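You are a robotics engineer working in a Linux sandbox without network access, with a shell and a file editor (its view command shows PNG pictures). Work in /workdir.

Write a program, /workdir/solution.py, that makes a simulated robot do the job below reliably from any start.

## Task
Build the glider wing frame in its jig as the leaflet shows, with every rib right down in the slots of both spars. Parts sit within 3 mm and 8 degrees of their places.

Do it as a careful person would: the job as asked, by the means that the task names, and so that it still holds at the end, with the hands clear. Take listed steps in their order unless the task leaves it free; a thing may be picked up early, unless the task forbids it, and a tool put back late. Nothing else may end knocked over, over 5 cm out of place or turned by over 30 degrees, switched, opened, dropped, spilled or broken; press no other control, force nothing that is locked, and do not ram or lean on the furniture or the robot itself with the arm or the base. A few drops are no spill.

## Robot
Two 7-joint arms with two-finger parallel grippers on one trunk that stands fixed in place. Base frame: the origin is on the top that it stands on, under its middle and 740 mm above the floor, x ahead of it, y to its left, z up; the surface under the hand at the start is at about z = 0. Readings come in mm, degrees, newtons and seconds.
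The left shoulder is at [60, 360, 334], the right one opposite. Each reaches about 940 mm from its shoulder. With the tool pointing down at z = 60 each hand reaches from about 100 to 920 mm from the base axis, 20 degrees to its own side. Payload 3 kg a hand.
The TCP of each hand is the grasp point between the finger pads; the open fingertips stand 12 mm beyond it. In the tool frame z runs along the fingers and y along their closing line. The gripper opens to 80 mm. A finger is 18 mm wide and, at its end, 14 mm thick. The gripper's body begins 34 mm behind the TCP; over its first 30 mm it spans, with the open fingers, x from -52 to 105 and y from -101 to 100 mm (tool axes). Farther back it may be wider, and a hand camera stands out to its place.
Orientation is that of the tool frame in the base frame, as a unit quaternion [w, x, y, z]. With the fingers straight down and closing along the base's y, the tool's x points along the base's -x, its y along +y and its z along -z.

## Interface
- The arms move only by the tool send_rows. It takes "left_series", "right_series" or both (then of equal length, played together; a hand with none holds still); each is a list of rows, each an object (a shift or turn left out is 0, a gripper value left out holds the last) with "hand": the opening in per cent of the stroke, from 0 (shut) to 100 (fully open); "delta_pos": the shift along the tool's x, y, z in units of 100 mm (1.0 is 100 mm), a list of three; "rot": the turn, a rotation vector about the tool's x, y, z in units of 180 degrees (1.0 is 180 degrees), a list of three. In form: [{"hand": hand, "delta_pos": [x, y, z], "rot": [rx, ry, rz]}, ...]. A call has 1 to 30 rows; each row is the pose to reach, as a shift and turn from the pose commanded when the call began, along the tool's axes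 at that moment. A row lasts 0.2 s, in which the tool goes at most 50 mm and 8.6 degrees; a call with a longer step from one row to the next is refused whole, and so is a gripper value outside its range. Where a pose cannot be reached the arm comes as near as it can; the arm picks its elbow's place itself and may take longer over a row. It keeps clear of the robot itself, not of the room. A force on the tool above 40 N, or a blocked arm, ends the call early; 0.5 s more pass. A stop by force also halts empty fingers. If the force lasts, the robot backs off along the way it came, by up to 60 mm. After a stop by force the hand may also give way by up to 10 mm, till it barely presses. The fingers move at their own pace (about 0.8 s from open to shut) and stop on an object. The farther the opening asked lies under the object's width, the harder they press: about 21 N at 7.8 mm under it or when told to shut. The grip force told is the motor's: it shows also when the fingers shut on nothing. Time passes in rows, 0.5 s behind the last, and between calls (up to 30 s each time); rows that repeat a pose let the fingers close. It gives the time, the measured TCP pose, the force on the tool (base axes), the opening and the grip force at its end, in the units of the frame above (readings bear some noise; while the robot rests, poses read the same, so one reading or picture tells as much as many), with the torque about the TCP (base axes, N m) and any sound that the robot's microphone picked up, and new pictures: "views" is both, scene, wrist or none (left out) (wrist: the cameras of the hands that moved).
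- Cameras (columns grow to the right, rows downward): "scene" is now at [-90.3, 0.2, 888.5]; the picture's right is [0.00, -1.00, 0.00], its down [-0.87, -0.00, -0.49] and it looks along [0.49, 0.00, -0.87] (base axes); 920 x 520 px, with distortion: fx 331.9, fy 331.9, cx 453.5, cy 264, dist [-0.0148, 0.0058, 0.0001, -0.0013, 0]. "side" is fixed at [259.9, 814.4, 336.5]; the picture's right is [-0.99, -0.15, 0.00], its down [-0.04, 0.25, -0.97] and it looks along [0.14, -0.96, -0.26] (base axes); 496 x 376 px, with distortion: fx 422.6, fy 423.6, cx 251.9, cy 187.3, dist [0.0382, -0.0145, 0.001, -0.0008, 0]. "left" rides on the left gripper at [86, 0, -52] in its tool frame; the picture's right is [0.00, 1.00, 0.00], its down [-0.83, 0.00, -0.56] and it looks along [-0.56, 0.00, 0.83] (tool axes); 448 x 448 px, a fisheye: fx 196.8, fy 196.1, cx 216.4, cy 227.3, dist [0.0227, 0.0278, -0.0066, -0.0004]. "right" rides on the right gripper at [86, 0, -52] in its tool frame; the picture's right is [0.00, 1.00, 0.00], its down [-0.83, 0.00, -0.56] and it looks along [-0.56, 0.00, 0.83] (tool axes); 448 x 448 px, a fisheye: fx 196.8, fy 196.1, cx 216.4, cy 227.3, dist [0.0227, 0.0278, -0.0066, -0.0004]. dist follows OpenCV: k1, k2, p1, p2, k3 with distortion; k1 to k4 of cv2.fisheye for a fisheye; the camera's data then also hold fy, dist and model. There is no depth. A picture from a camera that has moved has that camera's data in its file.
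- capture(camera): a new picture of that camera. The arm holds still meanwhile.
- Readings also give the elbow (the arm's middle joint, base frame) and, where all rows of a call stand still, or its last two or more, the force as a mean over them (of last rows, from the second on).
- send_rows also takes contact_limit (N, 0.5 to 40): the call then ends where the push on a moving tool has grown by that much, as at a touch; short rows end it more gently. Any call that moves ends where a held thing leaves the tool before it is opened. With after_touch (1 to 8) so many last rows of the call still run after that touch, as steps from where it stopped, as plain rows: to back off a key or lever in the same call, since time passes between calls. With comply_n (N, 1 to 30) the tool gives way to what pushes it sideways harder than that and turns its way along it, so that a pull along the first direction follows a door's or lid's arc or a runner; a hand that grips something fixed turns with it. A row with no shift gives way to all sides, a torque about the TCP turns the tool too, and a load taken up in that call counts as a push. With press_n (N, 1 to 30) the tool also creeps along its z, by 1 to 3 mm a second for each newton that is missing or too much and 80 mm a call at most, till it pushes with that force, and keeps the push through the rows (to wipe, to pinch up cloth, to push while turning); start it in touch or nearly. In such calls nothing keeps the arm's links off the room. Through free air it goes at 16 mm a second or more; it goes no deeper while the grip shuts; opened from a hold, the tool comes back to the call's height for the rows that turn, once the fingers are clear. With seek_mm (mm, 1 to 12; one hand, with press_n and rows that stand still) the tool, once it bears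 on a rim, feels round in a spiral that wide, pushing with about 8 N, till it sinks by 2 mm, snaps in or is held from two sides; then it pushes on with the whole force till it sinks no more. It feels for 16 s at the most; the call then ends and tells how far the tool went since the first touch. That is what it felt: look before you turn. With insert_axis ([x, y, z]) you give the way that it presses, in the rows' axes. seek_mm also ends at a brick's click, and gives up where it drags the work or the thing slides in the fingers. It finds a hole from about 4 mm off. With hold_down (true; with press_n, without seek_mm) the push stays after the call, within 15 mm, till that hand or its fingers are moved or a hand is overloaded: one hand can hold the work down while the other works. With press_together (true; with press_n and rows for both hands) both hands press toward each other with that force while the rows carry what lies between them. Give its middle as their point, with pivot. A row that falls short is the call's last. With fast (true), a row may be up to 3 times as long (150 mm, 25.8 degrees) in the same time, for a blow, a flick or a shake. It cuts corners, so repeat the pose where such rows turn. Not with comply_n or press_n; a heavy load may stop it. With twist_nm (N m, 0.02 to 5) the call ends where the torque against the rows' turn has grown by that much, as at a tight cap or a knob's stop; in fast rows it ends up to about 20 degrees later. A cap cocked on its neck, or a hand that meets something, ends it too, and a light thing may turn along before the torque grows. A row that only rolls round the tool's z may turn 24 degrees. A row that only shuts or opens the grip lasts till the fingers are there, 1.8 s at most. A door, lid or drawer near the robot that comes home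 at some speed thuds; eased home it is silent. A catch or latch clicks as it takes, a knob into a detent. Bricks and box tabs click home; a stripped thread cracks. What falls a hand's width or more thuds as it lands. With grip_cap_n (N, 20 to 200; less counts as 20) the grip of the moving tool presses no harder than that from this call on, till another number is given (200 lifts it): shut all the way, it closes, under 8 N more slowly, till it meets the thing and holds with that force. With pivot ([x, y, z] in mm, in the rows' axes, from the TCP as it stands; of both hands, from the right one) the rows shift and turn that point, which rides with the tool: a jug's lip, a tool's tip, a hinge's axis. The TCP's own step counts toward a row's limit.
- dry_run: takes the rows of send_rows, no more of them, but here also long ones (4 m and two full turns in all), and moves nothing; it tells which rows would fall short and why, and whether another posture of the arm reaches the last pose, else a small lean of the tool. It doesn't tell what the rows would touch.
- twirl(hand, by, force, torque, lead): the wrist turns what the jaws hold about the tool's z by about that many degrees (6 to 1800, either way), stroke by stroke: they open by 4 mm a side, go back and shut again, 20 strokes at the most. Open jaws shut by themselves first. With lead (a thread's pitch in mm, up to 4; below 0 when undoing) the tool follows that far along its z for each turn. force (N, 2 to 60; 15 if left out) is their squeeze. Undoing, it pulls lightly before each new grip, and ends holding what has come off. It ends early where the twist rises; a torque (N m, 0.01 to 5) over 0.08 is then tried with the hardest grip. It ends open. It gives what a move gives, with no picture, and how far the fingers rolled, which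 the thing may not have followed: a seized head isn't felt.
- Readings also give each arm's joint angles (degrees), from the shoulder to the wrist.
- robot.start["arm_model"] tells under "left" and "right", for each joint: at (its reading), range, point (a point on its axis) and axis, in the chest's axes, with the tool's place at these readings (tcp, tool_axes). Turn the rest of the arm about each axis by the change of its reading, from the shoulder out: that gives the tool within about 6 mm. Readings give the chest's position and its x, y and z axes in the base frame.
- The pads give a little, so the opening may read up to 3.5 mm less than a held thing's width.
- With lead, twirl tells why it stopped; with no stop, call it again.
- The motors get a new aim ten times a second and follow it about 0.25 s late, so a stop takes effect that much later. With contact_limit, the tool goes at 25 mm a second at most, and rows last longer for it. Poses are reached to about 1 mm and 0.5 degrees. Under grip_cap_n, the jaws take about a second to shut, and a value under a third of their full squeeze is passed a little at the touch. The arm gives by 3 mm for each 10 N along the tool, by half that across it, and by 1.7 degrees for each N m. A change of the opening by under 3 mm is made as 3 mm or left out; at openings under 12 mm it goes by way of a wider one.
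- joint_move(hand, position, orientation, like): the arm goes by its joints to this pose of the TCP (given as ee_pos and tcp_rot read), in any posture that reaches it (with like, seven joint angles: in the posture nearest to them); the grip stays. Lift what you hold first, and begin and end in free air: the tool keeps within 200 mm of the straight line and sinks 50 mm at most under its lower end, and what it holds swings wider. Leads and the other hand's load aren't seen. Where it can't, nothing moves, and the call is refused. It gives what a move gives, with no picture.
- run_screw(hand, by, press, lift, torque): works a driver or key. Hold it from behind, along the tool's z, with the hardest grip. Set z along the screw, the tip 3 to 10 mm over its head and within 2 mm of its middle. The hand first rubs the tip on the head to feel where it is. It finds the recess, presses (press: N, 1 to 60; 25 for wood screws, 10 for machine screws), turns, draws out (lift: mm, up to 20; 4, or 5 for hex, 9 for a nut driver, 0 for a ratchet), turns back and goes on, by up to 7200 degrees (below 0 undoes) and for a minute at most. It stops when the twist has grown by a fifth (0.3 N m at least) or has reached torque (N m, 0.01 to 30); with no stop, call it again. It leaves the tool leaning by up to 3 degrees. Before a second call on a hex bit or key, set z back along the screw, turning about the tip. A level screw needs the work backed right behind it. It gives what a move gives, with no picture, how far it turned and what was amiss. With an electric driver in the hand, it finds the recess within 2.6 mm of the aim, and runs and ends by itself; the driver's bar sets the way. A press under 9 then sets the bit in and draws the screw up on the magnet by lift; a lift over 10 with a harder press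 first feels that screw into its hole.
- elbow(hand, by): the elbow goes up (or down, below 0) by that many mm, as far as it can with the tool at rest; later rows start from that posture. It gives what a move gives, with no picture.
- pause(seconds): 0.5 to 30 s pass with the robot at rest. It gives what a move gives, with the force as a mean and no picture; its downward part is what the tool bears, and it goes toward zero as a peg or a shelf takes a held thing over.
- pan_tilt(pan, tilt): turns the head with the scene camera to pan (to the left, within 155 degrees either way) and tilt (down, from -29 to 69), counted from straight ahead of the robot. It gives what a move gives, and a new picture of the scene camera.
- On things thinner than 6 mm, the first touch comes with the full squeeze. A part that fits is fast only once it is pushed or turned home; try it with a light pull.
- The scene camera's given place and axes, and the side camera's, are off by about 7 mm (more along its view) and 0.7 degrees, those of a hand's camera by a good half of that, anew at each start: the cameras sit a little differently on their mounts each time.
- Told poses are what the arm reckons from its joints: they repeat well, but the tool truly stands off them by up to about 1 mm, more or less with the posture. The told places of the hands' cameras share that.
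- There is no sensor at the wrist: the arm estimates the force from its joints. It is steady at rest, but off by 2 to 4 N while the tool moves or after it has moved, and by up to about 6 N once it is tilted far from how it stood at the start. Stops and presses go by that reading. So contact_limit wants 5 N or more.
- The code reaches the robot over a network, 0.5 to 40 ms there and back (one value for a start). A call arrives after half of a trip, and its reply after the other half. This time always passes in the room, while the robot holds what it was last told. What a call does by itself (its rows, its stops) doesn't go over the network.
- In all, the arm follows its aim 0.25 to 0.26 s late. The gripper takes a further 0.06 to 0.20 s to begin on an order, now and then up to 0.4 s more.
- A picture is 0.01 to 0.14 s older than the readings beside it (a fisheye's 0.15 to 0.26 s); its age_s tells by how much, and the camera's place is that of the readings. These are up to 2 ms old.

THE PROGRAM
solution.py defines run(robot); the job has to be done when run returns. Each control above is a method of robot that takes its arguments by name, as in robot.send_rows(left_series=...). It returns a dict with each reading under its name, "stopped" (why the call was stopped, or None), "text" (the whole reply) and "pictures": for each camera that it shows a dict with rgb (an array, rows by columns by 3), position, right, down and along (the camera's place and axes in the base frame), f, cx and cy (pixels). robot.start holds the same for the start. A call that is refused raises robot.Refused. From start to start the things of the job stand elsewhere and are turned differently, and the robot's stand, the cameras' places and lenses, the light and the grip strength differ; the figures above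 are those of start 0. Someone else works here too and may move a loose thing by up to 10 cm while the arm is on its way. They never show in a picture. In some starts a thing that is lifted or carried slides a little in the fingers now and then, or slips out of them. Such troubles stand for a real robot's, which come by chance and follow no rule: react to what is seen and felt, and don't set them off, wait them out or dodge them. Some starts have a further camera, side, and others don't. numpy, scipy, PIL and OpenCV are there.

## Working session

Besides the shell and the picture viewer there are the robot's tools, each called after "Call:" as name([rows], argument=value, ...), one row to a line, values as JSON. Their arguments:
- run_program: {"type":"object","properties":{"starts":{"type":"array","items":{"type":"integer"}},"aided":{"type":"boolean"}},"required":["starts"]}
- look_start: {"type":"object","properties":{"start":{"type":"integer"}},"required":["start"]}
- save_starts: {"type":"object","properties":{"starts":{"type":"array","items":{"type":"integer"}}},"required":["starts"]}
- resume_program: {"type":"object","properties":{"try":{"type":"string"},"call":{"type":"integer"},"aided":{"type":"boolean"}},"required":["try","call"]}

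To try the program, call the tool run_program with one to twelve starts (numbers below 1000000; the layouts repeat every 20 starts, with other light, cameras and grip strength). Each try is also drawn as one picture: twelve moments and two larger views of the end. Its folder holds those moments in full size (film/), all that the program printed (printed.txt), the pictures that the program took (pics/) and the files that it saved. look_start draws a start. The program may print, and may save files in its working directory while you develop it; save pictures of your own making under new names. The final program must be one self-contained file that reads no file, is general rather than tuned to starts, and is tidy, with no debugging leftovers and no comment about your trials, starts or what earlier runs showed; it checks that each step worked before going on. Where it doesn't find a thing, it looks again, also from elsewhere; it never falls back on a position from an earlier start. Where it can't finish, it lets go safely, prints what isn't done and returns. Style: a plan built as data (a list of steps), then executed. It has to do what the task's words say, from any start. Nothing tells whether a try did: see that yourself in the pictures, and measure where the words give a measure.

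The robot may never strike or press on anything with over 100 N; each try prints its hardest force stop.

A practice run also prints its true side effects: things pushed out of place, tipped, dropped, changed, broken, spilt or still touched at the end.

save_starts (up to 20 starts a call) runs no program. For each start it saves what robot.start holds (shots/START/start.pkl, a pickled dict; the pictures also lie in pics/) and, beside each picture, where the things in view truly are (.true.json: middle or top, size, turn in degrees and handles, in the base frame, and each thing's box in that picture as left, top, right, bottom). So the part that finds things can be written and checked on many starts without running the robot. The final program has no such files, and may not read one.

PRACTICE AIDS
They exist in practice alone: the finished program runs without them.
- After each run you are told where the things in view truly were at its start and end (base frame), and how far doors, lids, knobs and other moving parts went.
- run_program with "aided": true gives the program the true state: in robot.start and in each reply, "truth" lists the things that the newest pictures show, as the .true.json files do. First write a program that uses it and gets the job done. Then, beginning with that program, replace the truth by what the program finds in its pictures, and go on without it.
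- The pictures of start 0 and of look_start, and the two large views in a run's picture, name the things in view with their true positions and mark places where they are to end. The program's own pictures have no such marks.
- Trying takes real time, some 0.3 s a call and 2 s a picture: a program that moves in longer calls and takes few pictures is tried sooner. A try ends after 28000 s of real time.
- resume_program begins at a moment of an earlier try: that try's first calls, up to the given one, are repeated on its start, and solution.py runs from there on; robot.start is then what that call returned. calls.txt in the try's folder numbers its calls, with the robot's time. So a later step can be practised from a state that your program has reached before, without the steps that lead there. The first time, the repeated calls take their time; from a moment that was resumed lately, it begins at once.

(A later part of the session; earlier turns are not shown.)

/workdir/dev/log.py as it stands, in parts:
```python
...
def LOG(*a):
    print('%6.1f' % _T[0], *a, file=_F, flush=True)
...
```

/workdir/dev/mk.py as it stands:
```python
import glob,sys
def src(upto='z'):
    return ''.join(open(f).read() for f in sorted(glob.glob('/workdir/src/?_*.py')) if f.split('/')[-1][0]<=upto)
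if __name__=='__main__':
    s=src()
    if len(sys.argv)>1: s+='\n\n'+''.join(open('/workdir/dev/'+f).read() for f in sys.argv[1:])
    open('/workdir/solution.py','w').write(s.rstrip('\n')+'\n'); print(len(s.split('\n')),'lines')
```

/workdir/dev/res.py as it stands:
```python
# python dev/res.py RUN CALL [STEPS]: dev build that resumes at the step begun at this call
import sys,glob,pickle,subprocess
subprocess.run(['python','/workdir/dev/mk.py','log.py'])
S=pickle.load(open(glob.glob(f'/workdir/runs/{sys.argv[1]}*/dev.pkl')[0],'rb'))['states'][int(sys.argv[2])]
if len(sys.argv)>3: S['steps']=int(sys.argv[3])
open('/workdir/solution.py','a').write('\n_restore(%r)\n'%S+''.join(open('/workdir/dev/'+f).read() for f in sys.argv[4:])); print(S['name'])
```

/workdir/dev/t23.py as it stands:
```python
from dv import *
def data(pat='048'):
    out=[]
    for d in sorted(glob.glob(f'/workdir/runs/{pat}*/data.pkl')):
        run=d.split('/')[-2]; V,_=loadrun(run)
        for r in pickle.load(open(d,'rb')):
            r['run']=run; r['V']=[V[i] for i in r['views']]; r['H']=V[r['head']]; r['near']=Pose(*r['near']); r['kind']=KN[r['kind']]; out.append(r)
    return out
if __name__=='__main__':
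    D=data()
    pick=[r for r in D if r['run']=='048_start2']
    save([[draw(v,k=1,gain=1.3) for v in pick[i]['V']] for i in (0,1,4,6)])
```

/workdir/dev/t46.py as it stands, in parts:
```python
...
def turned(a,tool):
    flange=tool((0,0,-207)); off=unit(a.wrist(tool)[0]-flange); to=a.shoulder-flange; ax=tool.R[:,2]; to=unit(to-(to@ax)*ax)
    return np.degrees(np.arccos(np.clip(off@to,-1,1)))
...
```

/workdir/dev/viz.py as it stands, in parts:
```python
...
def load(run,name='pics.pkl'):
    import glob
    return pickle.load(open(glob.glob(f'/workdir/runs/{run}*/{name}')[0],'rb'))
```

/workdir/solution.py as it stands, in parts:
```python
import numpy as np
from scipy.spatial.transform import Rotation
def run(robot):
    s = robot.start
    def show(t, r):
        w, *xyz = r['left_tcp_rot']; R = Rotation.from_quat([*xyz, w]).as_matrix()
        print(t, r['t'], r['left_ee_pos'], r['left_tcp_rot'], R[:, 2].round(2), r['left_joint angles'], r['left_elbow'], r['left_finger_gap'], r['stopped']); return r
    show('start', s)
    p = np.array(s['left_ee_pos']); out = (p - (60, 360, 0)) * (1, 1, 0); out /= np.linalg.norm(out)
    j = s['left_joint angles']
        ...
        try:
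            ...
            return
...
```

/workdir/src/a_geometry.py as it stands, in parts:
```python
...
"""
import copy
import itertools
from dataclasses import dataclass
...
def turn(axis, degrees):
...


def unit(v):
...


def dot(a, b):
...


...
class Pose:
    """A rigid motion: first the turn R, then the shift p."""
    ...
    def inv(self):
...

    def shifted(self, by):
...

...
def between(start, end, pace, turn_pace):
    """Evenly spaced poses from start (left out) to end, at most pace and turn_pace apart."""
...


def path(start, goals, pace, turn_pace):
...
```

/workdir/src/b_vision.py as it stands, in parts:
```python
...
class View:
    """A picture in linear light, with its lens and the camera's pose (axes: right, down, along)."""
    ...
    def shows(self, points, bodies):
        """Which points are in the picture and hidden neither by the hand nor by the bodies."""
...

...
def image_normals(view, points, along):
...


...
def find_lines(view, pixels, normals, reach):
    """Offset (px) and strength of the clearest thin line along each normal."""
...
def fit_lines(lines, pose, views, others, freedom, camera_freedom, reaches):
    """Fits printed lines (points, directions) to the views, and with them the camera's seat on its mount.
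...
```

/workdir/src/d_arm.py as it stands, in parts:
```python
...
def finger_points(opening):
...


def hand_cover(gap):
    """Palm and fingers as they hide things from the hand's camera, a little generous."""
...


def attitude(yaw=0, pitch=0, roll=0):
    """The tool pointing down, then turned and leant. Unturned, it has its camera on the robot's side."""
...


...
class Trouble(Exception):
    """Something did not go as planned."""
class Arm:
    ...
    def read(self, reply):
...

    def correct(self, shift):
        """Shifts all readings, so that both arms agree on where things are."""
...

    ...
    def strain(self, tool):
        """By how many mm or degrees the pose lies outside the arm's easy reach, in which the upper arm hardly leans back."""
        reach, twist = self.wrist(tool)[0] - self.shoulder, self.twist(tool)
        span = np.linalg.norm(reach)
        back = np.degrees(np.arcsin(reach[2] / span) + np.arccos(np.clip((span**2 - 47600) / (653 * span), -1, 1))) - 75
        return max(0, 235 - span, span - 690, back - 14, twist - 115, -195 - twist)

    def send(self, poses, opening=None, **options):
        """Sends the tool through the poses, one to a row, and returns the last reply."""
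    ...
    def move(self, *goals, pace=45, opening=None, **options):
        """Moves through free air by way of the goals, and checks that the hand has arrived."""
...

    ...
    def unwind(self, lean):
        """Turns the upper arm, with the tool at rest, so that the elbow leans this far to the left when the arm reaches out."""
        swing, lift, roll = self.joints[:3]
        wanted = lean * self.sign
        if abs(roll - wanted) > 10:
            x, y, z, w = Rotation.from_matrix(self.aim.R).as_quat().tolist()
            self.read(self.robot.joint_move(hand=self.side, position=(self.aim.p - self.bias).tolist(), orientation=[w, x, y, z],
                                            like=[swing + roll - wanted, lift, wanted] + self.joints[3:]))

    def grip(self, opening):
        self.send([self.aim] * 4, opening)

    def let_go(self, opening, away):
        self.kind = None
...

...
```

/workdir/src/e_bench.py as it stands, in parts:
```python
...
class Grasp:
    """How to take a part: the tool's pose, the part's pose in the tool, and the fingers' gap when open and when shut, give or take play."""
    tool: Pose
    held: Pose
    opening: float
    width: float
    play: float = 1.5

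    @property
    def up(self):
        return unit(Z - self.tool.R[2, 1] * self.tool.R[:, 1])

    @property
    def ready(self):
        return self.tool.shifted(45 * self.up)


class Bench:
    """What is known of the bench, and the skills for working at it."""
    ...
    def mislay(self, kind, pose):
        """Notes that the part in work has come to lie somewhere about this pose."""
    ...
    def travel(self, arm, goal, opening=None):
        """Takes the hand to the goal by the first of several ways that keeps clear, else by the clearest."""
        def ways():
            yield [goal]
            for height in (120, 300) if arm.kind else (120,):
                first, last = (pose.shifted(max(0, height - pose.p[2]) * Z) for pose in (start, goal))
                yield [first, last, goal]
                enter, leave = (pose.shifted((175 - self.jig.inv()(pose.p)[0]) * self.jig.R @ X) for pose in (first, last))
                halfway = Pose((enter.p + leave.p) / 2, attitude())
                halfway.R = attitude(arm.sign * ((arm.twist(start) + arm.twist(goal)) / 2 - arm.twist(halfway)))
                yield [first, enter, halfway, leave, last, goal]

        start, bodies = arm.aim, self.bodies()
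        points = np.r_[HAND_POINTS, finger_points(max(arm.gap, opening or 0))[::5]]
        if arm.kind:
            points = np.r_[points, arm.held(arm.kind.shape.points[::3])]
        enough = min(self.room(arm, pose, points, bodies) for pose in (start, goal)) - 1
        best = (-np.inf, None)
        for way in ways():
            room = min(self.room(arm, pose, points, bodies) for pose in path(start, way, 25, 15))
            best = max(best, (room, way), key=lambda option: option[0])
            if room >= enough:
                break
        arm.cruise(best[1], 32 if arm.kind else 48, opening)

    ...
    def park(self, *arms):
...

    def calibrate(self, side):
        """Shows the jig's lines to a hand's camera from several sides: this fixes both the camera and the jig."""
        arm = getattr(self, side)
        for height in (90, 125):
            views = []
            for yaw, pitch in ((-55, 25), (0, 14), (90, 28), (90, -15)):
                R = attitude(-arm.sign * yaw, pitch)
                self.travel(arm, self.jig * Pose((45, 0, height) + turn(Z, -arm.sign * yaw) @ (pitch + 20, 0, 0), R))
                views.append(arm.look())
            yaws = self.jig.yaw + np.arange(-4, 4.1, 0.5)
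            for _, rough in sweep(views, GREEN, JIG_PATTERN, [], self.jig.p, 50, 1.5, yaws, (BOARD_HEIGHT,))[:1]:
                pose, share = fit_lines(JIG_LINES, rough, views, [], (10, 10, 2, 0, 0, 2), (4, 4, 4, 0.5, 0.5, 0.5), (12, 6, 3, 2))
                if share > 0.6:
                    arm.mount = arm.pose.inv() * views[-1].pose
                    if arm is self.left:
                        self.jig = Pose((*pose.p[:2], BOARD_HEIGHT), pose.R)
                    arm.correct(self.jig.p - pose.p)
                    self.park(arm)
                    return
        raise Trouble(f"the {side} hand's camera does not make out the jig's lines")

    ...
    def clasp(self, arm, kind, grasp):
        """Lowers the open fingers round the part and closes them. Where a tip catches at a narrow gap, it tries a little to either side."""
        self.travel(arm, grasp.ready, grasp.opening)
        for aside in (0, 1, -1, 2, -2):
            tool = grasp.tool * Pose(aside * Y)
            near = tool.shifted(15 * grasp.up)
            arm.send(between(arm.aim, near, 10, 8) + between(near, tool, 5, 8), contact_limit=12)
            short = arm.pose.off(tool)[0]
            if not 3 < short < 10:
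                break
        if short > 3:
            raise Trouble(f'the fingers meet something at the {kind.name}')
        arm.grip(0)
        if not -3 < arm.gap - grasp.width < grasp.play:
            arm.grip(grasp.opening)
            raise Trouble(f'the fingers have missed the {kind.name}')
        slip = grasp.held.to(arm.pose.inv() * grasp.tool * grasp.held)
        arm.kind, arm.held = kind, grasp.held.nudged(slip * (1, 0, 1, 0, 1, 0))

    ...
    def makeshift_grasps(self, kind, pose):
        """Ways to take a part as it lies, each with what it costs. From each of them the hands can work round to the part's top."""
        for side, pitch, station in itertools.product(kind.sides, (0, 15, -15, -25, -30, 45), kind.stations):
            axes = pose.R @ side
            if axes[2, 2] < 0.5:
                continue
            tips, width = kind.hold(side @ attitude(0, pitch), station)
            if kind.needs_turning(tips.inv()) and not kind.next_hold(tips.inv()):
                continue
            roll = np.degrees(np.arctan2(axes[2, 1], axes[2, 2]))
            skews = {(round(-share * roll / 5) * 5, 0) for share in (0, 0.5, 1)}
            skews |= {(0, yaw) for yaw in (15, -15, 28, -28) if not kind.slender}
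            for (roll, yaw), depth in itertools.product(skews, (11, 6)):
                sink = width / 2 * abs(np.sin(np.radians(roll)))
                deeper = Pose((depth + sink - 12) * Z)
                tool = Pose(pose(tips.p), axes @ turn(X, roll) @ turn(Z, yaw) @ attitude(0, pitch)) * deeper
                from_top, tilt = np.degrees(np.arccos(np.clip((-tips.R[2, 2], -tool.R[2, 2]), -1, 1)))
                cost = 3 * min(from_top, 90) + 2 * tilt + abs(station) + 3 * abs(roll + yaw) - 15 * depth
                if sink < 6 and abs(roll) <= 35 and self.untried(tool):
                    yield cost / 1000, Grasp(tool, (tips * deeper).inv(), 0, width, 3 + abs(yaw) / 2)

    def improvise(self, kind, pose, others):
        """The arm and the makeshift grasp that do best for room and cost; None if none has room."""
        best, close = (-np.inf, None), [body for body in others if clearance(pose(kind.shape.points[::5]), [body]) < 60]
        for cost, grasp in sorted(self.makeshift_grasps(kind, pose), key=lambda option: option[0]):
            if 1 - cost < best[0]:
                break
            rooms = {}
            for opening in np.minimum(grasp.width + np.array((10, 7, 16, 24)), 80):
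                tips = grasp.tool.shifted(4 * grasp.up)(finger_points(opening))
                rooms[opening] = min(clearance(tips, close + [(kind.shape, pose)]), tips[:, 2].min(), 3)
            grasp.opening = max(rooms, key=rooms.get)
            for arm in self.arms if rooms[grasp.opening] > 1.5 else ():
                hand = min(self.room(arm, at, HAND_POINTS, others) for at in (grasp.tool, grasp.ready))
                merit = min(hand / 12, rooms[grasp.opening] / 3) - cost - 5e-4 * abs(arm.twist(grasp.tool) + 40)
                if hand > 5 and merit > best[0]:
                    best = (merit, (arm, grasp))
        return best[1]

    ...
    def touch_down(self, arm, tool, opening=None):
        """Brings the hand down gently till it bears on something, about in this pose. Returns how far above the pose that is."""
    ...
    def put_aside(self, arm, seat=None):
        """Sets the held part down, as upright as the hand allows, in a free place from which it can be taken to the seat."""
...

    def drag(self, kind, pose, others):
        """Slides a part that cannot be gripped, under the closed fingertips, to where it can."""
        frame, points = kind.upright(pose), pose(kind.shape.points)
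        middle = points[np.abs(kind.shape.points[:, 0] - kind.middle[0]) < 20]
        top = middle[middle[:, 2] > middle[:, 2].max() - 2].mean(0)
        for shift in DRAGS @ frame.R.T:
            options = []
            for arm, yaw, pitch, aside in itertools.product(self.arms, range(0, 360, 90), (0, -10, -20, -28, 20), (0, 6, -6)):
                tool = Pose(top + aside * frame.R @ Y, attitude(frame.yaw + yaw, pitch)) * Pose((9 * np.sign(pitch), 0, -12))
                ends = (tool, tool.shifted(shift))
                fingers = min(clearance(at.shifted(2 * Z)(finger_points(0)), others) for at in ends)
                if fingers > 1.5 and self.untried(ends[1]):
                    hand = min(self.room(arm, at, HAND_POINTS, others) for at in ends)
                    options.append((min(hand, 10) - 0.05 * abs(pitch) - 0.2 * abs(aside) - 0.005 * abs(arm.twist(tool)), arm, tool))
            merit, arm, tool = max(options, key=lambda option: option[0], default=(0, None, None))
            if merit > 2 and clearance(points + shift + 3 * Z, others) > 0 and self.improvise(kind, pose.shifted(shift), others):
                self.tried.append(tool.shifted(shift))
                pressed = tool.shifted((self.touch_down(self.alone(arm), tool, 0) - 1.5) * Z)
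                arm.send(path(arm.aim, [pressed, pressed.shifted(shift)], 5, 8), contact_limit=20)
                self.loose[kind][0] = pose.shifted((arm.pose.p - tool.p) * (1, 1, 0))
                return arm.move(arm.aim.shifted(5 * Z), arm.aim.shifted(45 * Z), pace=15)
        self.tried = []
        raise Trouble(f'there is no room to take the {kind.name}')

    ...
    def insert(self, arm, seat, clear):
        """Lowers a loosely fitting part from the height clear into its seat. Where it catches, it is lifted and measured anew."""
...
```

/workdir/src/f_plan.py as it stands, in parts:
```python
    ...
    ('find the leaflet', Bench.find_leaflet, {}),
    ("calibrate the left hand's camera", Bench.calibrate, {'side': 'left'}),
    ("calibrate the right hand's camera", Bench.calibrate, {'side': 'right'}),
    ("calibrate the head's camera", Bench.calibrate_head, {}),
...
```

```bash
cd /workdir && grep " lines" runs/059_start76/log.txt | head; cat > dev/t47.py <<'E'
import sys,glob,re,json,pickle; sys.path.insert(0,'/workdir/dev')
import mk; exec(mk.src('d'))
np.set_printoptions(suppress=True,precision=2,linewidth=200)
def view(v):
    w=View(dict(position=v['p'],right=v['R'][:,0],down=v['R'][:,1],along=v['R'][:,2],f=v['focal'][0],fy=v['focal'][1],cx=v['centre'][0],cy=v['centre'][1],dist=v['dist'],model='fisheye',rgb=v['rgb']))
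    tool=Pose(*v['tool'][:2]); w.covers=[(hand_cover(v['tool'][2]),tool)]; return w,tool
def rms(views,pose):
    out=[]
    for w in views:
        pts,al=(a[w.shows(pose(JIG_LINES[0]),[])] for a in JIG_LINES); px,n=image_normals(w,pose(pts),al@pose.R.T); o,s=find_lines(w,px,n,2); out+=list(o[(s>2)&(abs(o)<1)])
    return np.sqrt(np.mean(np.square(out))),len(out)
for d in sys.argv[1:]:
    D=pickle.load(open(d+'/dev.pkl','rb'))
    L=[l for l in open(d+'/log.txt') if ' lines v' in l and l.count(',')==3]
    for side,l in zip(('left','right'),L):
        idx=eval(re.search(r'v (\[.*?\])',l).group(1)); nums=re.findall(r'\[(.*?)\]',l); p=np.array(nums[1].split(),float); e=np.array(nums[2].split(),float)
        j=json.load(open(f'{d}/pics/000_{side}.json'))
        for z in (None,9.0,9.3):
            vs,tools=zip(*[view(D['views'][i]) for i in idx]); vs=list(vs)
            pose=Pose((*p[:2],z or p[2]),turn(Z,e[2]))
            pose,share=fit_lines(JIG_LINES,pose,vs,[],(10,10,0 if z else 2,0,0,2),(4,4,4,.5,.5,.5),(3,2,2))
            m=tools[-1].inv()*vs[-1].pose
            print(d[5:],side,'jig',pose.p,'share %.2f'%share,'rms %.3f n %d'%rms(vs,pose),'mount',m.p,np.degrees(Rotation.from_matrix(m.R).as_euler('xyz')))
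E
python dev/t47.py runs/059_start76 runs/054_start18 runs/053_start37 runs/051_start31
```

```text
   1.1     lines v [0] [251.5 -56.6   9. ][-0. -0.  0.] step [-0.47  0.37  0.   -0.   -0.    0.03] share 1.00
  21.6     lines v [1, 2, 3, 4] [254.7 -55.3   9. ][0.  0.  0.4] step [-1.27  1.37  0.04  0.    0.   -0.64] share 0.99
  41.6     lines v [5, 6, 7, 8] [254.4 -55.4   7.3][-0.  -0.  -0.2] step [ 1.14 -0.16 -1.75 -0.   -0.   -0.1 ] share 0.99
  51.0     lines v [9] [251.6 -56.4   9. ][-0. -0.  0.] step [-0.38  0.59  0.   -0.   -0.    0.04] share 1.00
  51.0     lines v [9] [254.7 -55.3   9. ][0.  0.  0.4] step [-0.  0.  0. -0. -0. -0.] share 1.00
059_start76 left jig [254.73 -55.28   9.04] share 0.99 rms 0.181 n 834 mount [ 87.9   -1.42 -51.36] [-34.33  -0.01  90.1 ]
059_start76 left jig [254.73 -55.29   9.  ] share 0.99 rms 0.181 n 835 mount [ 87.92  -1.42 -51.31] [-34.34  -0.01  90.1 ]
059_start76 left jig [254.75 -55.29   9.3 ] share 0.99 rms 0.190 n 835 mount [ 87.78  -1.43 -51.66] [-34.27  -0.03  90.04]
059_start76 right jig [254.37 -55.44   7.25] share 0.99 rms 0.262 n 843 mount [ 84.22  -1.27 -45.94] [-34.07  -0.14  90.22]
059_start76 right jig [254.47 -55.89   9.  ] share 0.88 rms 0.376 n 774 mount [ 83.56  -1.26 -48.  ] [-33.69  -0.35  89.89]
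059_start76 right jig [254.42 -55.71   9.3 ] share 0.82 rms 0.329 n 717 mount [ 84.16  -1.25 -48.12] [-33.81  -0.3   89.95]
054_start18 left jig [254.86 -55.47  10.17] share 1.00 rms 0.119 n 832 mount [ 90.03   2.33 -52.78] [-34.46   0.04  90.17]
054_start18 left jig [254.72 -55.59   9.  ] share 0.97 rms 0.275 n 833 mount [ 90.44   2.34 -51.4 ] [-34.66   0.04  90.25]
054_start18 left jig [254.76 -55.55   9.3 ] share 1.00 rms 0.218 n 833 mount [ 90.35   2.33 -51.75] [-34.62   0.04  90.22]
054_start18 right jig [253.99 -55.48   8.56] share 1.00 rms 0.133 n 817 mount [ 89.97  -0.25 -58.48] [-34.39  -0.3   89.89]
054_start18 right jig [254.02 -55.59   9.  ] share 1.00 rms 0.171 n 817 mount [ 89.73  -0.25 -59.  ] [-34.28  -0.35  89.81]
054_start18 right jig [254.04 -55.64   9.3 ] share 0.99 rms 0.216 n 815 mount [ 89.56  -0.24 -59.34] [-34.2   -0.38  89.78]
053_start37 left jig [255.36 -55.78   9.97] share 0.93 rms 0.180 n 749 mount [ 79.32   2.89 -51.61] [-33.89  -0.3   89.23]
053_start37 left jig [255.26 -55.93   9.  ] share 0.89 rms 0.261 n 739 mount [ 79.64   2.83 -50.55] [-34.05  -0.3   89.27]
053_start37 left jig [255.3  -55.91   9.3 ] share 0.91 rms 0.239 n 748 mount [ 79.54   2.82 -50.88] [-34.    -0.31  89.22]
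053_start37 right jig [254.69 -56.19   8.82] share 1.00 rms 0.175 n 824 mount [ 84.19  -1.56 -53.56] [-33.88  -0.01  89.74]
053_start37 right jig [254.7  -56.25   9.  ] share 1.00 rms 0.184 n 823 mount [ 84.11  -1.56 -53.75] [-33.84  -0.04  89.69]
053_start37 right jig [254.72 -56.35   9.3 ] share 0.99 rms 0.214 n 822 mount [ 83.98  -1.57 -54.08] [-33.78  -0.08  89.6 ]
051_start31 left jig [255.5  -55.21  10.12] share 1.00 rms 0.167 n 838 mount [ 85.55  -0.68 -54.73] [-34.22   0.31  90.4 ]
051_start31 left jig [255.37 -55.15   9.  ] share 0.99 rms 0.280 n 842 mount [ 86.05  -0.66 -53.45] [-34.44   0.37  90.59]
051_start31 left jig [255.41 -55.18   9.3 ] share 1.00 rms 0.232 n 841 mount [ 85.92  -0.67 -53.79] [-34.38   0.35  90.53]
051_start31 right jig [254.51 -54.71   9.62] share 1.00 rms 0.195 n 828 mount [ 86.93  -1.17 -53.7 ] [-34.03  -0.17  89.75]
051_start31 right jig [254.46 -54.62   9.  ] share 0.99 rms 0.236 n 839 mount [ 87.16  -1.23 -52.96] [-34.15  -0.14  89.75]
051_start31 right jig [254.49 -54.68   9.3 ] share 1.00 rms 0.206 n 828 mount [ 87.06  -1.2  -53.32] [-34.1   -0.16  89.75]
```

```bash
cd /workdir && sed -n 18,33p runs/059_start76/trace.txt | cut -c1-220; cat >> dev/t47.py <<'E'
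        vs,tools=zip(*[view(D['views'][i]) for i in idx]); vs=list(vs)
        pose=Pose((*p[:2],9),turn(Z,e[2]))
        for w,t in zip(vs,tools):
            fit_lines(JIG_LINES,pose,[w],[],np.zeros(6),(9,9,9,2,2,2),(4,3,2,2)); m=t.inv()*w.pose
            print('    view: mount',m.p,np.degrees(Rotation.from_matrix(m.R).as_euler('xyz')),'rms %.3f n %d'%rms([w],pose),'in base',t.R@(m.p-(t.inv()*view(D['views'][idx[0]])[0].pose).p*0-(tools[0].inv()*view(D['views'][idx[0]])[0].pose).p))
E
python dev/t47.py runs/059_start76 runs/054_start18 | grep -v "9.3 \]"; cat runs/059_start76/pics/000_right.json; echo; cat runs/054_start18/pics/000_right.json
```

```text
20 right 31.2 [326.0, -92.1, 99.0] [-0.192, 0.45, 0.867, 0.097] elbow [139.9, -298.1, 644.0] [22.7, 3.6, 18.7, 156.2, 55.1, 29.2, 45.4] [1.2, -0.8, 1.9] 22.5
21 right 33.4 [333.8, -54.7, 99.3] [-0.122, -0.005, 0.993, 0.001] elbow [160.1, -278.8, 633.9] [27.3, 8.9, 18.1, 147.5, 12.8, 34.6, 33.6] [0.4, -0.2, 1.2] 22.5
22 right 34.3 [333.8, -54.7, 99.4] [-0.122, -0.005, 0.993, 0.0] elbow [161.1, -279.0, 634.1] [27.3, 8.9, 18.0, 147.4, 12.7, 34.7, 33.7] [1.1, -0.4, 1.7] 22.5
23 right 36.4 [311.9, -25.4, 99.0] [-0.162, -0.455, 0.868, -0.115] elbow [178.2, -250.1, 618.1] [32.2, 15.6, 21.4, 136.3, -11.5, 52.5, 7.6] [1.0, 0.1, 1.6] 22.5
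24 right 37.9 [299.2, -6.4, 99.5] [0.17, 0.69, -0.682, 0.173] elbow [177.8, -232.1, 609.8] [35.8, 18.4, 24.6, 132.9, -25.1, 58.3, -11.3] [0.6, 1.7, 1.0] 22.5
25 right 38.9 [299.4, -6.5, 99.5] [0.17, 0.689, -0.683, 0.173] elbow [179.0, -232.0, 610.0] [35.7, 18.3, 24.5, 132.9, -25.0, 58.3, -11.2] [0.7, 1.8, 0.9] 22.5
26 right 40.7 [300.5, -49.7, 98.6] [-0.095, 0.703, -0.698, -0.096] elbow [145.0, -290.0, 641.0] [1.8, 7.4, 55.1, 160.5, 47.1, 3.6, -81.2] [-0.2, 1.0, 1.8] 22.5
27 right 41.6 [300.2, -49.8, 98.7] [-0.093, 0.703, -0.698, -0.095] elbow [144.0, -288.9, 642.2] [2.2, 7.2, 54.6, 160.6, 46.5, 3.9, -80.5] [-0.7, 1.2, 2.2] 22.5
28 right 44.5 [299.6, -50.0, 98.9] [-0.095, 0.703, -0.698, -0.094] elbow [114.2, -266.1, 642.2] [61.2, 4.7, -1.6, 158.0, 63.8, 8.7, -93.3] [-0.9, 0.4, 2.1] 22.5
29 right 46.4 [350.8, -128.6, 135.6] [0.073, -0.568, 0.816, 0.076] elbow [97.0, -336.1, 658.0] [49.3, -7.1, -8.8, 165.5, 29.2, 13.9, -57.0] [-0.2, 0.1, 1.4] 22.5
30 right 47.5 [402.4, -208.4, 172.2] [0.055, -0.41, 0.909, 0.056] elbow [67.0, -370.1, 660.1] [31.2, -14.3, -8.7, 164.2, 10.9, 24.2, -35.6] [-1.1, 0.6, 1.6] 22.5
31 right 48.6 [453.3, -287.9, 209.5] [0.034, -0.24, 0.97, 0.032] elbow [58.9, -375.0, 660.0] [18.6, -15.4, -9.6, 156.9, 2.4, 34.8, -20.5] [-0.9, 1.2, 1.7] 22.5
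32 right 49.9 [521.8, -393.7, 257.4] [-0.002, -0.003, 1.0, -0.001] elbow [94.0, -373.0, 659.2] [8.4, -8.8, -12.4, 140.3, -2.7, 48.5, -2.4] [-0.1, 1.3, 0.8] 22.5
36 left 60.1 [480.5, -54.2, 83.6] [-0.118, -0.002, 0.993, 0.001] elbow [295.8, 266.1, 540.0] [11.6, 38.1, 32.7, 109.4, -14.5, 48.9, 51.1] [-0.8, -1.6, 0.0] 22.2
37 left 61.0 [479.9, -53.5, 83.4] [-0.12, -0.001, 0.993, 0.0] elbow [295.8, 266.1, 540.0] [11.5, 38.2, 32.8, 109.5, -14.2, 48.9, 50.9] [-0.5, -2.4, -0.7] 22.2
38 left 66.5 [478.1, -54.4, 71.6] [0.023, 0.614, 0.787, 0.043] elbow [292.9, 272.0, 545.0] [9.5, 37.2, 35.7, 116.9, -44.9, 37.8, 0.5] [1.1, -0.4, -0.7] 16.2
059_start76 left jig [254.73 -55.28   9.04] share 0.99 rms 0.181 n 834 mount [ 87.9   -1.42 -51.36] [-34.33  -0.01  90.1 ]
059_start76 left jig [254.73 -55.29   9.  ] share 0.99 rms 0.181 n 835 mount [ 87.92  -1.42 -51.31] [-34.34  -0.01  90.1 ]
    view: mount [ 87.59  -1.18 -51.49] [-34.22  -0.01  90.09] rms 0.050 n 209 in base [-0.    0.41 -0.02]
    view: mount [ 87.94  -1.58 -51.05] [-34.37  -0.03  90.11] rms 0.067 n 227 in base [-0.12 -0.16 -0.29]
    view: mount [ 87.74  -1.45 -51.37] [-34.27   0.04  90.1 ] rms 0.079 n 199 in base [-0.03 -0.14 -0.07]
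    view: mount [ 88.08  -2.25 -51.34] [-34.39   0.3   90.  ] rms 0.112 n 201 in base [-0.83  0.18 -0.08]
059_start76 right jig [254.37 -55.44   7.25] share 0.99 rms 0.262 n 843 mount [ 84.22  -1.27 -45.94] [-34.07  -0.14  90.22]
059_start76 right jig [254.47 -55.89   9.  ] share 0.88 rms 0.376 n 774 mount [ 83.56  -1.26 -48.  ] [-33.69  -0.35  89.89]
    view: mount [ 84.71  -1.23 -47.82] [-33.93  -0.15  90.13] rms 0.040 n 210 in base [ 0.24 -0.24  1.9 ]
    view: mount [ 84.21  -1.6  -47.45] [-34.01  -0.12  90.19] rms 0.072 n 229 in base [ 0.37 -0.32  1.45]
    view: mount [ 84.81  -2.08 -47.59] [-34.03   0.12  90.14] rms 0.077 n 199 in base [0.8  0.25 1.73]
    view: mount [ 84.69  -1.34 -46.89] [-34.47   0.01  90.26] rms 0.106 n 201 in base [ 0.07 -0.7   0.78]
054_start18 left jig [254.86 -55.47  10.17] share 1.00 rms 0.119 n 832 mount [ 90.03   2.33 -52.78] [-34.46   0.04  90.17]
054_start18 left jig [254.72 -55.59   9.  ] share 0.97 rms 0.275 n 833 mount [ 90.44   2.34 -51.4 ] [-34.66   0.04  90.25]
    view: mount [ 89.55   2.28 -51.52] [-34.47   0.03  90.18] rms 0.048 n 224 in base [-0.01 -0.1  -1.35]
    view: mount [ 89.62   2.3  -51.84] [-34.43   0.06  90.22] rms 0.076 n 232 in base [ 0.17 -0.04 -1.02]
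    view: mount [ 89.06   2.69 -51.7 ] [-34.39  -0.    90.34] rms 0.106 n 187 in base [ 0.36 -0.34 -1.42]
    view: mount [ 90.36   2.47 -51.71] [-34.48   0.01  90.16] rms 0.113 n 190 in base [ 0.13  0.03 -1.12]
054_start18 right jig [253.99 -55.48   8.56] share 1.00 rms 0.133 n 817 mount [ 89.97  -0.25 -58.48] [-34.39  -0.3   89.89]
054_start18 right jig [254.02 -55.59   9.  ] share 1.00 rms 0.171 n 817 mount [ 89.73  -0.25 -59.  ] [-34.28  -0.35  89.81]
    view: mount [ 89.88  -0.22 -58.86] [-34.34  -0.27  89.88] rms 0.041 n 209 in base [ 0.16 -0.18  0.31]
    view: mount [ 90.1   -0.23 -58.79] [-34.37  -0.34  89.88] rms 0.055 n 226 in base [-0.06  0.02  0.33]
    view: mount [ 89.78  -0.49 -59.14] [-34.27  -0.25  89.85] rms 0.078 n 189 in base [0.24 0.47 0.49]
    view: mount [ 90.18  -0.59 -58.91] [-34.5   -0.17  89.94] rms 0.109 n 193 in base [ 0.33 -0.31  0.36]
{"position": [530.8, -277.9, 373.3], "right": [0.003, 1.0, -0.0039], "down": [0.8249, -0.0003, 0.5652], "along": [0.5652, -0.005, -0.8249], "f": 196.8, "cx": 216.4, "cy": 227.3, "fy": 196.1, "dist": [0.0227, 0.0278, -0.0066, -0.0004], "model": "fisheye", "age_s": 0.212}
{"position": [499.4, -311.2, 347.9], "right": [-0.0004, 1.0, 0.0008], "down": [0.8272, -0.0, 0.562], "along": [0.5619, 0.0008, -0.8272], "f": 196.8, "cx": 216.4, "cy": 227.3, "fy": 196.1, "dist": [0.0227, 0.0278, -0.0066, -0.0004], "model": "fisheye", "age_s": 0.226}
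```

```bash
cd /workdir && cp -r src /tmp/src_v1 && python - <<'E'
def sub(f, a, b):
    s = open('src/' + f).read(); assert s.count(a) == 1, (f, a, s.count(a)); open('src/' + f, 'w').write(s.replace(a, b))
sub('a_geometry.py', "import copy\n", "import contextlib\nimport copy\n")
sub('d_arm.py', '''        """By how many mm or degrees the pose lies outside the arm's easy reach, in which the upper arm hardly leans back."""
        reach, twist = self.wrist(tool)[0] - self.shoulder, self.twist(tool)
        span = np.linalg.norm(reach)
        back = np.degrees(np.arcsin(reach[2] / span) + np.arccos(np.clip((span**2 - 47600) / (653 * span), -1, 1))) - 75
        return max(0, 235 - span, span - 690, back - 14, twist - 115, -195 - twist)
''', '''        """By how many mm or degrees the pose lies outside the arm's easy reach.

        Within that, the upper arm hardly leans back and the wrist stays on the shoulder's side of the tool.
        """
        wrist, twist = self.wrist(tool)[0], self.twist(tool)
        reach = wrist - self.shoulder
        span = np.linalg.norm(reach)
        back = np.degrees(np.arcsin(reach[2] / span) + np.arccos(np.clip((span**2 - 47600) / (653 * span), -1, 1))) - 75
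        flip = np.degrees(np.arccos(dot(*unit(tool.inv()([wrist, self.shoulder])[:, :2]))))
        return max(0, 235 - span, span - 690, back - 14, flip - 100, twist - 115, -195 - twist)
''')
sub('d_arm.py', '''        """Turns the upper arm, with the tool at rest, so that the elbow leans this far to the left when the arm reaches out."""
        swing, lift, roll = self.joints[:3]
        wanted = lean * self.sign
        if abs(roll - wanted) > 10:
            x, y, z, w = Rotation.from_matrix(self.aim.R).as_quat().tolist()
            self.read(self.robot.joint_move(hand=self.side, position=(self.aim.p - self.bias).tolist(), orientation=[w, x, y, z],
                                            like=[swing + roll - wanted, lift, wanted] + self.joints[3:]))
''', '''        """Turns the upper arm, with the tool at rest, so that the elbow leans this far to the left when the arm reaches out.

        Where the arm finds no way to do so, it stays as it is.
        """
        swing, lift, roll = self.joints[:3]
        wanted = lean * self.sign
        if abs(roll - wanted) > 10:
            x, y, z, w = Rotation.from_matrix(self.aim.R).as_quat().tolist()
            with contextlib.suppress(self.robot.Refused):
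                self.read(self.robot.joint_move(hand=self.side, position=(self.aim.p - self.bias).tolist(), orientation=[w, x, y, z],
                                                like=[swing + roll - wanted, lift, wanted] + self.joints[3:]))
''')
sub('e_bench.py', '''    """How to take a part: the tool's pose, the part's pose in the tool, and the fingers' gap when open and when shut, give or take play."""
    tool: Pose
    held: Pose
    opening: float
    width: float
    play: float = 1.5
''', '''    """How to take a part."""
    tool: Pose
    held: Pose              # the part's pose in the tool
    opening: float          # the fingers' gap when open
    width: float            # their gap when shut on the part
    play: float = 1.5       # by how much it may be wider than that
    shortfall: float = 3    # how far short of its pose the tool may stop
''')
sub('e_bench.py', '''            if not 3 < short < 10:
                break
        if short > 3:
''', '''            if not grasp.shortfall < short < 10:
                break
        if short > grasp.shortfall:
''')
sub('e_bench.py', "Grasp(tool, (tips * deeper).inv(), 0, width, 3 + abs(yaw) / 2)", "Grasp(tool, (tips * deeper).inv(), 0, width, 3 + abs(yaw) / 2, (depth + 1) / 2)")
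sub('e_bench.py', "grasp.tool.shifted(4 * grasp.up)(finger_points(opening))", "grasp.tool.shifted(5 * grasp.up)(finger_points(opening))")
sub('e_bench.py', '''    def calibrate(self, side):
''', '''    def feel_board(self, side):
        """Touches a bare spot of the jig's board with a hand's fingertips: this fixes the height of that arm's readings."""
        arm = getattr(self, side)
        for x in (90, 30, 125):
            height = self.touch_down(arm, self.jig * Pose((x, 0, 12), attitude()), 0)
            arm.move(arm.aim.shifted(45 * Z), pace=15)
            if abs(height) < 2.5:
                return arm.correct(-height * Z)
        raise Trouble(f"the {side} hand does not feel the jig's board")

    def calibrate(self, side):
''')
sub('e_bench.py', "(10, 10, 2, 0, 0, 2), (4, 4, 4, 0.5, 0.5, 0.5)", "(10, 10, 0, 0, 0, 2), (4, 4, 4, 0.5, 0.5, 0.5)")
sub('e_bench.py', '''                    if arm is self.left:
                        self.jig = Pose((*pose.p[:2], BOARD_HEIGHT), pose.R)
''', '''                    if arm is self.left:
                        self.jig = pose
''')
sub('e_bench.py', '''    def drag(self, kind, pose, others):
''', '''    def get_rid(self, arm):
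        """Puts the held part aside or, failing that, straight down where the hand is."""
        try:
            self.put_aside(arm)
        except Trouble:
            if not arm.kind:
                raise
            lowest = arm.aim(np.r_[arm.held(arm.kind.shape.points), finger_points(arm.gap)])[:, 2].min()
            arm.send(between(arm.aim, arm.aim.shifted(-lowest * Z), 3, 8), contact_limit=8)
            self.mislay(arm.kind, arm.pose * arm.held)
            arm.let_go(min(arm.gap + 16, 80), 45 * Z)

    def drag(self, kind, pose, others):
''')
sub('e_bench.py', '''            if arm.kind:
                self.put_aside(arm)
            self.park(arm)
''', '''            if arm.kind:
                self.get_rid(arm)
            self.park(arm)
''')
sub('f_plan.py', '''    ("calibrate the left hand's camera", Bench.calibrate, {'side': 'left'}),
''', '''    ("feel the board's height with the left hand", Bench.feel_board, {'side': 'left'}),
    ("calibrate the left hand's camera", Bench.calibrate, {'side': 'left'}),
    ("feel the board's height with the right hand", Bench.feel_board, {'side': 'right'}),
''')
s = open('src/e_bench.py').read(); open('src/e_bench.py', 'w').write(s.rstrip('\n') + '\n\n\n')
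E
grep -n "rooms\[grasp.opening\]" src/e_bench.py; head -3 src/f_plan.py; cat dev/o_drop.py; ls dev
```

```text
425:            for arm in self.arms if rooms[grasp.opening] > 1.5 else ():
427:                merit = min(hand / 12, rooms[grasp.opening] / 3) - cost - 5e-4 * abs(arm.twist(grasp.tool) + 40)
# ---------------------------------------------------------------- the job



import random
_P, _ROLL = 0.7, 0.5
_send = Arm.send; _count = [None]; _done = set(); _rnd = [None]
def _send2(arm, poses, opening=None, **k):
    if arm.kind and _count[0] is not None:
        if len(poses) >= _count[0] and 'contact_limit' not in k:
            n, _count[0] = _count[0], None
            kind, arm.kind = arm.kind, None
            way = [arm.aim] + (poses + poses[-1:] * 3)[:min(n + 2, 30)]
            if _rnd[0].random() < _ROLL and way[n].p[2] > 60:
                roll = _rnd[0].choice([-1, 1]) * 5
                if arm.room_ok(way[-1] * Pose(R=turn(X, 3 * roll))): way = [p * Pose(R=turn(X, roll * np.clip(i - n + 3, 0, min(i, 3)))) for i, p in enumerate(way)]
                way = [way[0]] + path(way[0], way[1:], 49, 8.5)
                n = len(way) - 3
            rows = [{'delta_pos': (s[:3] / 100).tolist(), 'rot': (s[3:] / 180).tolist(), **({'hand': min(100, (arm.gap + 8) / .8)} if i >= n - 1 else {})} for i, s in enumerate(map(arm.aim.to, way[1:31]))]
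            arm.read(arm.robot.send_rows(**{arm.side + '_series': rows}, **k)); arm.aim = arm.pose
            arm.dropped = (kind, way[max(n - 1, 0)] * arm.held)
            raise Trouble('dropped on purpose')
        _count[0] = max(1, _count[0] - len(poses))
    return _send(arm, poses, opening, **k)
Arm.send = _send2
_take = Bench.take
def _take2(b, arm, kind, grasp):
    Arm.room_ok = lambda a, tool: b.room(a, tool, HAND_POINTS, b.bodies()) > 10
    if b.step not in _done and not b.astray_before:
        _done.add(b.step); _rnd[0] = random.Random(repr(b.jig.p) + b.step)
        if _rnd[0].random() < _P: _count[0] = _rnd[0].choice([4, 5, 6, 7, 8, 9, 10, 11, 12, 13, 14, 15, 16, 18])
    _take(b, arm, kind, grasp)
Bench.take = _take2
_pick = Bench.pick
def _pick2(b, kind, seat):
    b.astray_before = b.astray; return _pick(b, kind, seat)
Bench.pick = _pick2
_line = Bench.line_up
def _line2(b, *a):
    out = _line(b, *a); _count[0] = None; return out
Bench.line_up = _line2
_level = Bench.level
def _level2(b, *a):
    out = _level(b, *a); _count[0] = None; return out
Bench.level = _level2
base.py
cal0.py
cc.py
colstat.py
core.py
dv.py
e20.py
e24.py
e28.py
fake.py
he0L.pkl
he0left.pkl
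he0right.pkl
lib0.py
lib1.py
log.py
mk.py
o_76.py
o_data.py
o_deep.py
o_drop.py
o_hand.py
o_sad.py
o_slide.py
poses048.pkl
prof.py
prof2.py
res.py
t1.py
t10.py
t11.py
t12.py
t13.py
t14.py
t15.py
t16.py
t17.py
t18.py
t19.py
t2.py
t20.py
t21.py
t22.py
t23.py
t24.py
t25.py
t26.py
t27.py
t28.py
t29.py
t3.py
t30.py
t31.py
t32.py
t33.py
t34.py
t35.py
t36.py
t37.py
t38.py
t39.py
t4.py
t40.py
t41.py
t42.py
t43.py
t44.py
t45.py
t46.py
t47.py
t5.py
t6.py
t7.py
t8.py
t9.py
t_find.py
t_sad.py
tr.py
viz.py
vz.py
x1.py
xp.py
```

```bash
cd /workdir && cat dev/t38.py | head -50; cat > dev/o_76b.py <<'E'

_init76 = Bench.__init__
def _i(b, robot):
    _init76(b, robot)
    for a in b.arms: a.aim = a.pose
    b.right.correct(-1.6 * Z)
    b.origin = b.loose[MAIN_SPAR].pop(0)
    flat = Pose((215, -20, 11.5), turn(Z, 90) @ turn(X, 90))
    gs = [g for _, g in b.makeshift_grasps(MAIN_SPAR, flat)] + [g for _, g in b.makeshift_grasps(MAIN_SPAR, MAIN_SPAR.turned(flat, 180))]
    g = min(gs, key=lambda g: np.linalg.norm((b.left.pose * g.held)(MAIN_SPAR.middle) - (295, -76, 98)))
    LOG('held', (b.left.pose * g.held)(MAIN_SPAR.middle), (b.left.pose * g.held).R.round(2).tolist())
    b.left.kind, b.left.held = MAIN_SPAR, g.held
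Bench.__init__ = _i
_lay = Bench.lay; _first = [1]
def _l(b, **k):
    if _first.pop() if _first else 0: raise Trouble('on purpose')
    return _lay(b, **k)
Bench.lay = _l
E
python dev/res.py 059_start76 71 1 o_76b.py
```

```text
# can the saddle be taken in each layout?
from t26 import bench,G
from dv import *
import json,time
D=pickle.load(open('/workdir/runs/051_start35/dev.pkl','rb')); S=[s for s in D['states'].values() if s['name'].startswith('servo')][0]
part,of=map(int,(sys.argv[1] if len(sys.argv)>1 else '0/1').split('/'))
for n in range(part,20,of):
    T={}
    for f in glob.glob(f'/workdir/shots/{n}/pics/*.true.json')+glob.glob(f'/workdir/shots/{n}/*.true.json'):
        for t in json.load(open(f))['things']: T[t['name']]=t
    if 'servo saddle' not in T: print(n,'not seen'); continue
    b=bench(S); b.jig=Pose((255,-105 if n in(2,8,14) else -55,9)); L=T['leaflet']
    R=turn(Z,L['yaw']+90); b.leaflet=Pose(np.r_[L['centre'][:2],0]-R@(96.5,0,0),R)
    for a in b.arms: a.aim=a.pose=b.parking(a)
    t=T['servo saddle']; pose=Pose((*t['centre'][:2],0),turn(Z,t['yaw'])); b.loose={k:[] for k in KINDS}; others=b.bodies(); seat=PLAN[-2][2]['seat']; t0=time.time()
    g=b.plan_grasp(b.right,SADDLE,pose,others,seat); c=None if g else b.improvise(SADDLE,pose,others)
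    b.right.gap=34
    try: v=P(b.viewpoint(b.right,SADDLE,pose)*Pose(R=turn(Y,180)))
    except Trouble: v=None
    print(n,b.leaflet.inv()(pose.p).round(),t['yaw'],('DIRECT '+G(g)+' room %.0f'%b.room(b.right,g.tool,HAND_POINTS,others)) if g else c and G(c[1])+' room %.0f'%b.room(b.right,c[1].tool,HAND_POINTS,others),'view',v,'%.1fs'%(time.time()-t0),flush=True)
    if not g and not c:
        for way in SADDLE.twins(pose):
            for pitch in (0,10,-10,-20,20,-30):
                tool=way*Pose(SADDLE.grip,attitude(0,pitch)); a=b.right
                print('   ',P(tool*Pose(R=turn(Y,180))),'wrist %.0f hand %.0f strain %.0f'%(clearance(a.wrist(tool),[(LEAFLET_SHAPE,b.leaflet)]),clearance(tool(HAND_POINTS),others),a.strain(tool)))
        b.loose[SADDLE]=[pose]; b.alone=lambda a:a
        def td(arm,tool,o): print('   drag',P(tool*Pose(R=turn(Y,180))),'to',b.tried[-1].p); raise Trouble('')
        b.touch_down=td
        try: b.drag(SADDLE,pose,others)
        except Trouble as e: print(e)
1810 lines
main spar into the jig
```

Call:
resume_program(try="058_start76", call=346, aided=true)

```text
start 76: the program crashed; ended at 627 s after 0 calls; force stops 0; side effects: wg main is still touched; picture: runs/066_start76/film.png
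truly, at the start (base frame, mm): main spar middle [521.0, -55.0, 20.0], turned -90.0 degrees; rear spar middle [485.0, -55.0, 17.0], turned -90.0 degrees; wing rib middle [367.0, 290.0, 22.0], turned -90.0 degrees; wing rib middle [375.0, 245.0, 24.0], turned -90.0 degrees; wing rib middle [371.0, 200.0, 23.0], turned -90.0 degrees; wing rib middle [371.0, -310.0, 23.0], turned -90.0 degrees; wing rib middle [367.0, -355.0, 22.0], turned -90.0 degrees; wing rib middle [375.0, -400.0, 24.0], turned -90.0 degrees; carbon tube middle [449.0, -55.0, 14.0], turned -90.0 degrees; servo saddle middle [446.0, -261.0, 20.0], turned 1.0 degrees; leaflet middle [647.0, -55.0, 133.0], turned -90.0 degrees; balsa carton middle [500.0, 420.0, 30.0], turned 0.0 degrees; film carton middle [500.0, -530.0, 30.0], turned -180.0 degrees
truly, at the end (base frame, mm): main spar middle [295.0, -77.0, 98.0], turned -89.0 degrees; rear spar middle [317.0, -55.0, 16.0], turned -90.0 degrees; wing rib middle [367.0, 290.0, 22.0], turned -90.0 degrees; wing rib middle [375.0, 245.0, 24.0], turned -90.0 degrees; wing rib middle [371.0, 200.0, 23.0], turned -90.0 degrees; wing rib middle [371.0, -310.0, 23.0], turned -90.0 degrees; wing rib middle [367.0, -355.0, 22.0], turned -90.0 degrees; wing rib middle [375.0, -400.0, 24.0], turned -90.0 degrees; carbon tube middle [449.0, -55.0, 14.0], turned -90.0 degrees; servo saddle middle [446.0, -261.0, 20.0], turned 1.0 degrees; film carton middle [500.0, -530.0, 30.0], turned -180.0 degrees; leaflet middle [647.0, -55.0, 133.0], turned -90.0 degrees; balsa carton middle [500.0, 420.0, 30.0], turned 0.0 degrees
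Traceback (most recent call last):
  File "solution.py", line 1804, in run
    try: _run(Spy(robot))
         ~~~~^^^^^^^^^^^^
  File "solution.py", line 1673, in run
    bench = Bench(robot)
  File "solution.py", line 1815, in _i
    _init76(b, robot)
    ~~~~~~~^^^^^^^^^^
  File "solution.py", line 1784, in init
    b.seated = [(full[i][2]['kind'], full[i][2]['seat']) for i in S['seated']]
                 ~~~~~~~~~~^^^^^^^^
KeyError: 'kind'
```

```bash
cd /workdir && sed -i "s/^if len(sys.argv)>3: S\['steps'\]/if int(sys.argv[1][:3])<66: S['seated']=[i+2 for i in S['seated']]\n&/" dev/res.py && python dev/res.py 059_start76 71 1 o_76b.py; sed -n 1,25p dev/t26.py; cat dev/dv.py | head -30; nproc
```

```text
1810 lines
main spar into the jig
from t23 import *
import time,os
class R0:
    pass
def bench(S):
    b=Bench.__new__(Bench); up=lambda t:t and Pose(*t)
    b.jig,b.leaflet=up(S['jig']),up(S['leaflet']); b.loose={k:[up(p) for p in l] for k,l in zip(KINDS,S['loose'])}
    b.seated=[(PLAN[i][2]['kind'],PLAN[i][2]['seat']) for i in S['seated']]; b.tried=[]; b.astray=True; b.origin=Pose()
    for side,d in zip(('left','right'),S['arms']):
        a=Arm.__new__(Arm); a.side,a.sign=side,1 if side=='left' else -1; a.shoulder=np.array([60,360*a.sign,334]); a.mount=up(d['mount']); a.kind=None; a.gap=20; setattr(b,side,a)
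    b.arms=b.left,b.right
    for a in b.arms: a.aim=a.pose=b.parking(a)
    return b
def G(g): return '%s open %.0f w %.1f held %s'%(P(g.tool*Pose(R=turn(Y,180))),g.opening,g.width,P(g.held.inv()*Pose(R=turn(Y,180))))
if __name__=='__main__':
    D=data(); poses=pickle.load(open('poses048.pkl','rb')); sel=[int(a) for a in sys.argv[1:]]
    for i,r in enumerate(D):
        if sel and i not in sel: continue
        b=bench(r['state']); k=r['kind']; p=k.squared(Pose(*poses[i])); t0=time.time(); others=b.bodies()
        n=[a.side for a in (b.left,b.right) if b.plan_grasp(a,k,p,others,None)]
        c=b.improvise(k,p,others)
        print(i,k.name,P(p),'normal',n,'|',c and (c[0].side,G(c[1])),'%.1fs'%(time.time()-t0),flush=True)
import sys,glob,pickle; sys.path.insert(0,'/workdir/dev')
import mk
from viz import save
exec(mk.src('f'))
np.set_printoptions(suppress=True,precision=2,linewidth=200)
KN={k.name:k for k in KINDS}
def loadrun(run):
    D=pickle.load(open(sorted(glob.glob(f'/workdir/runs/{run}*/dev.pkl'),key=len)[0],'rb')); V=[]
    for d in D['views']:
        v=View(dict(position=d['p'],right=d['R'][:,0],down=d['R'][:,1],along=d['R'][:,2],f=d['focal'][0],fy=d['focal'][1],cx=d['centre'][0],cy=d['centre'][1],dist=d['dist'],model='fisheye' if d['fisheye'] else '',rgb=d['rgb']))
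        if d['tool']: v.tool=Pose(*d['tool'][:2]); v.gap=d['tool'][2]; v.covers=[(hand_cover(v.gap),v.tool)]
        V.append(v)
    EV=[(n,vs,Pose(*a),Pose(*b),[(KN[k].shape,Pose(p,R)) for k,p,R in o]) for n,vs,a,b,o in D['ev']]
    return V,EV
def draw(v,items=(),k=2,gain=1.0,others=[],im=None,crop=None):
    im=np.clip(cv2.resize(v.rgb if im is None else im,None,fx=k,fy=k,interpolation=cv2.INTER_CUBIC)*gain,0,255).astype(np.uint8)
    for (shape,pose),col in zip(items,[(255,0,0),(0,255,0),(0,255,255),(255,0,255)]*9):
        px,_,_,rim,_=seen_edges(shape,pose,v,others)
        for p in px: cv2.circle(im,tuple(((p+.5)*k-.5).round().astype(int).tolist()),0 if k<3 else 1,col,-1)
    if crop: im=im[crop[0]*k:crop[1]*k,crop[2]*k:crop[3]*k]
    return np.ascontiguousarray(im[::-1,::-1]) if v.fisheye else im
def like(v,paint,masks=[]): return np.repeat((255*v.likeness(paint)*(.25+.75*v.uncovered(masks))+40*(1-v.uncovered(masks)))[...,None],3,2).astype(np.uint8)
def P(pose): return '%s%s' % (pose.p.round(1), np.degrees(Rotation.from_matrix(pose.R).as_euler('xyz')).round(1))
2
```

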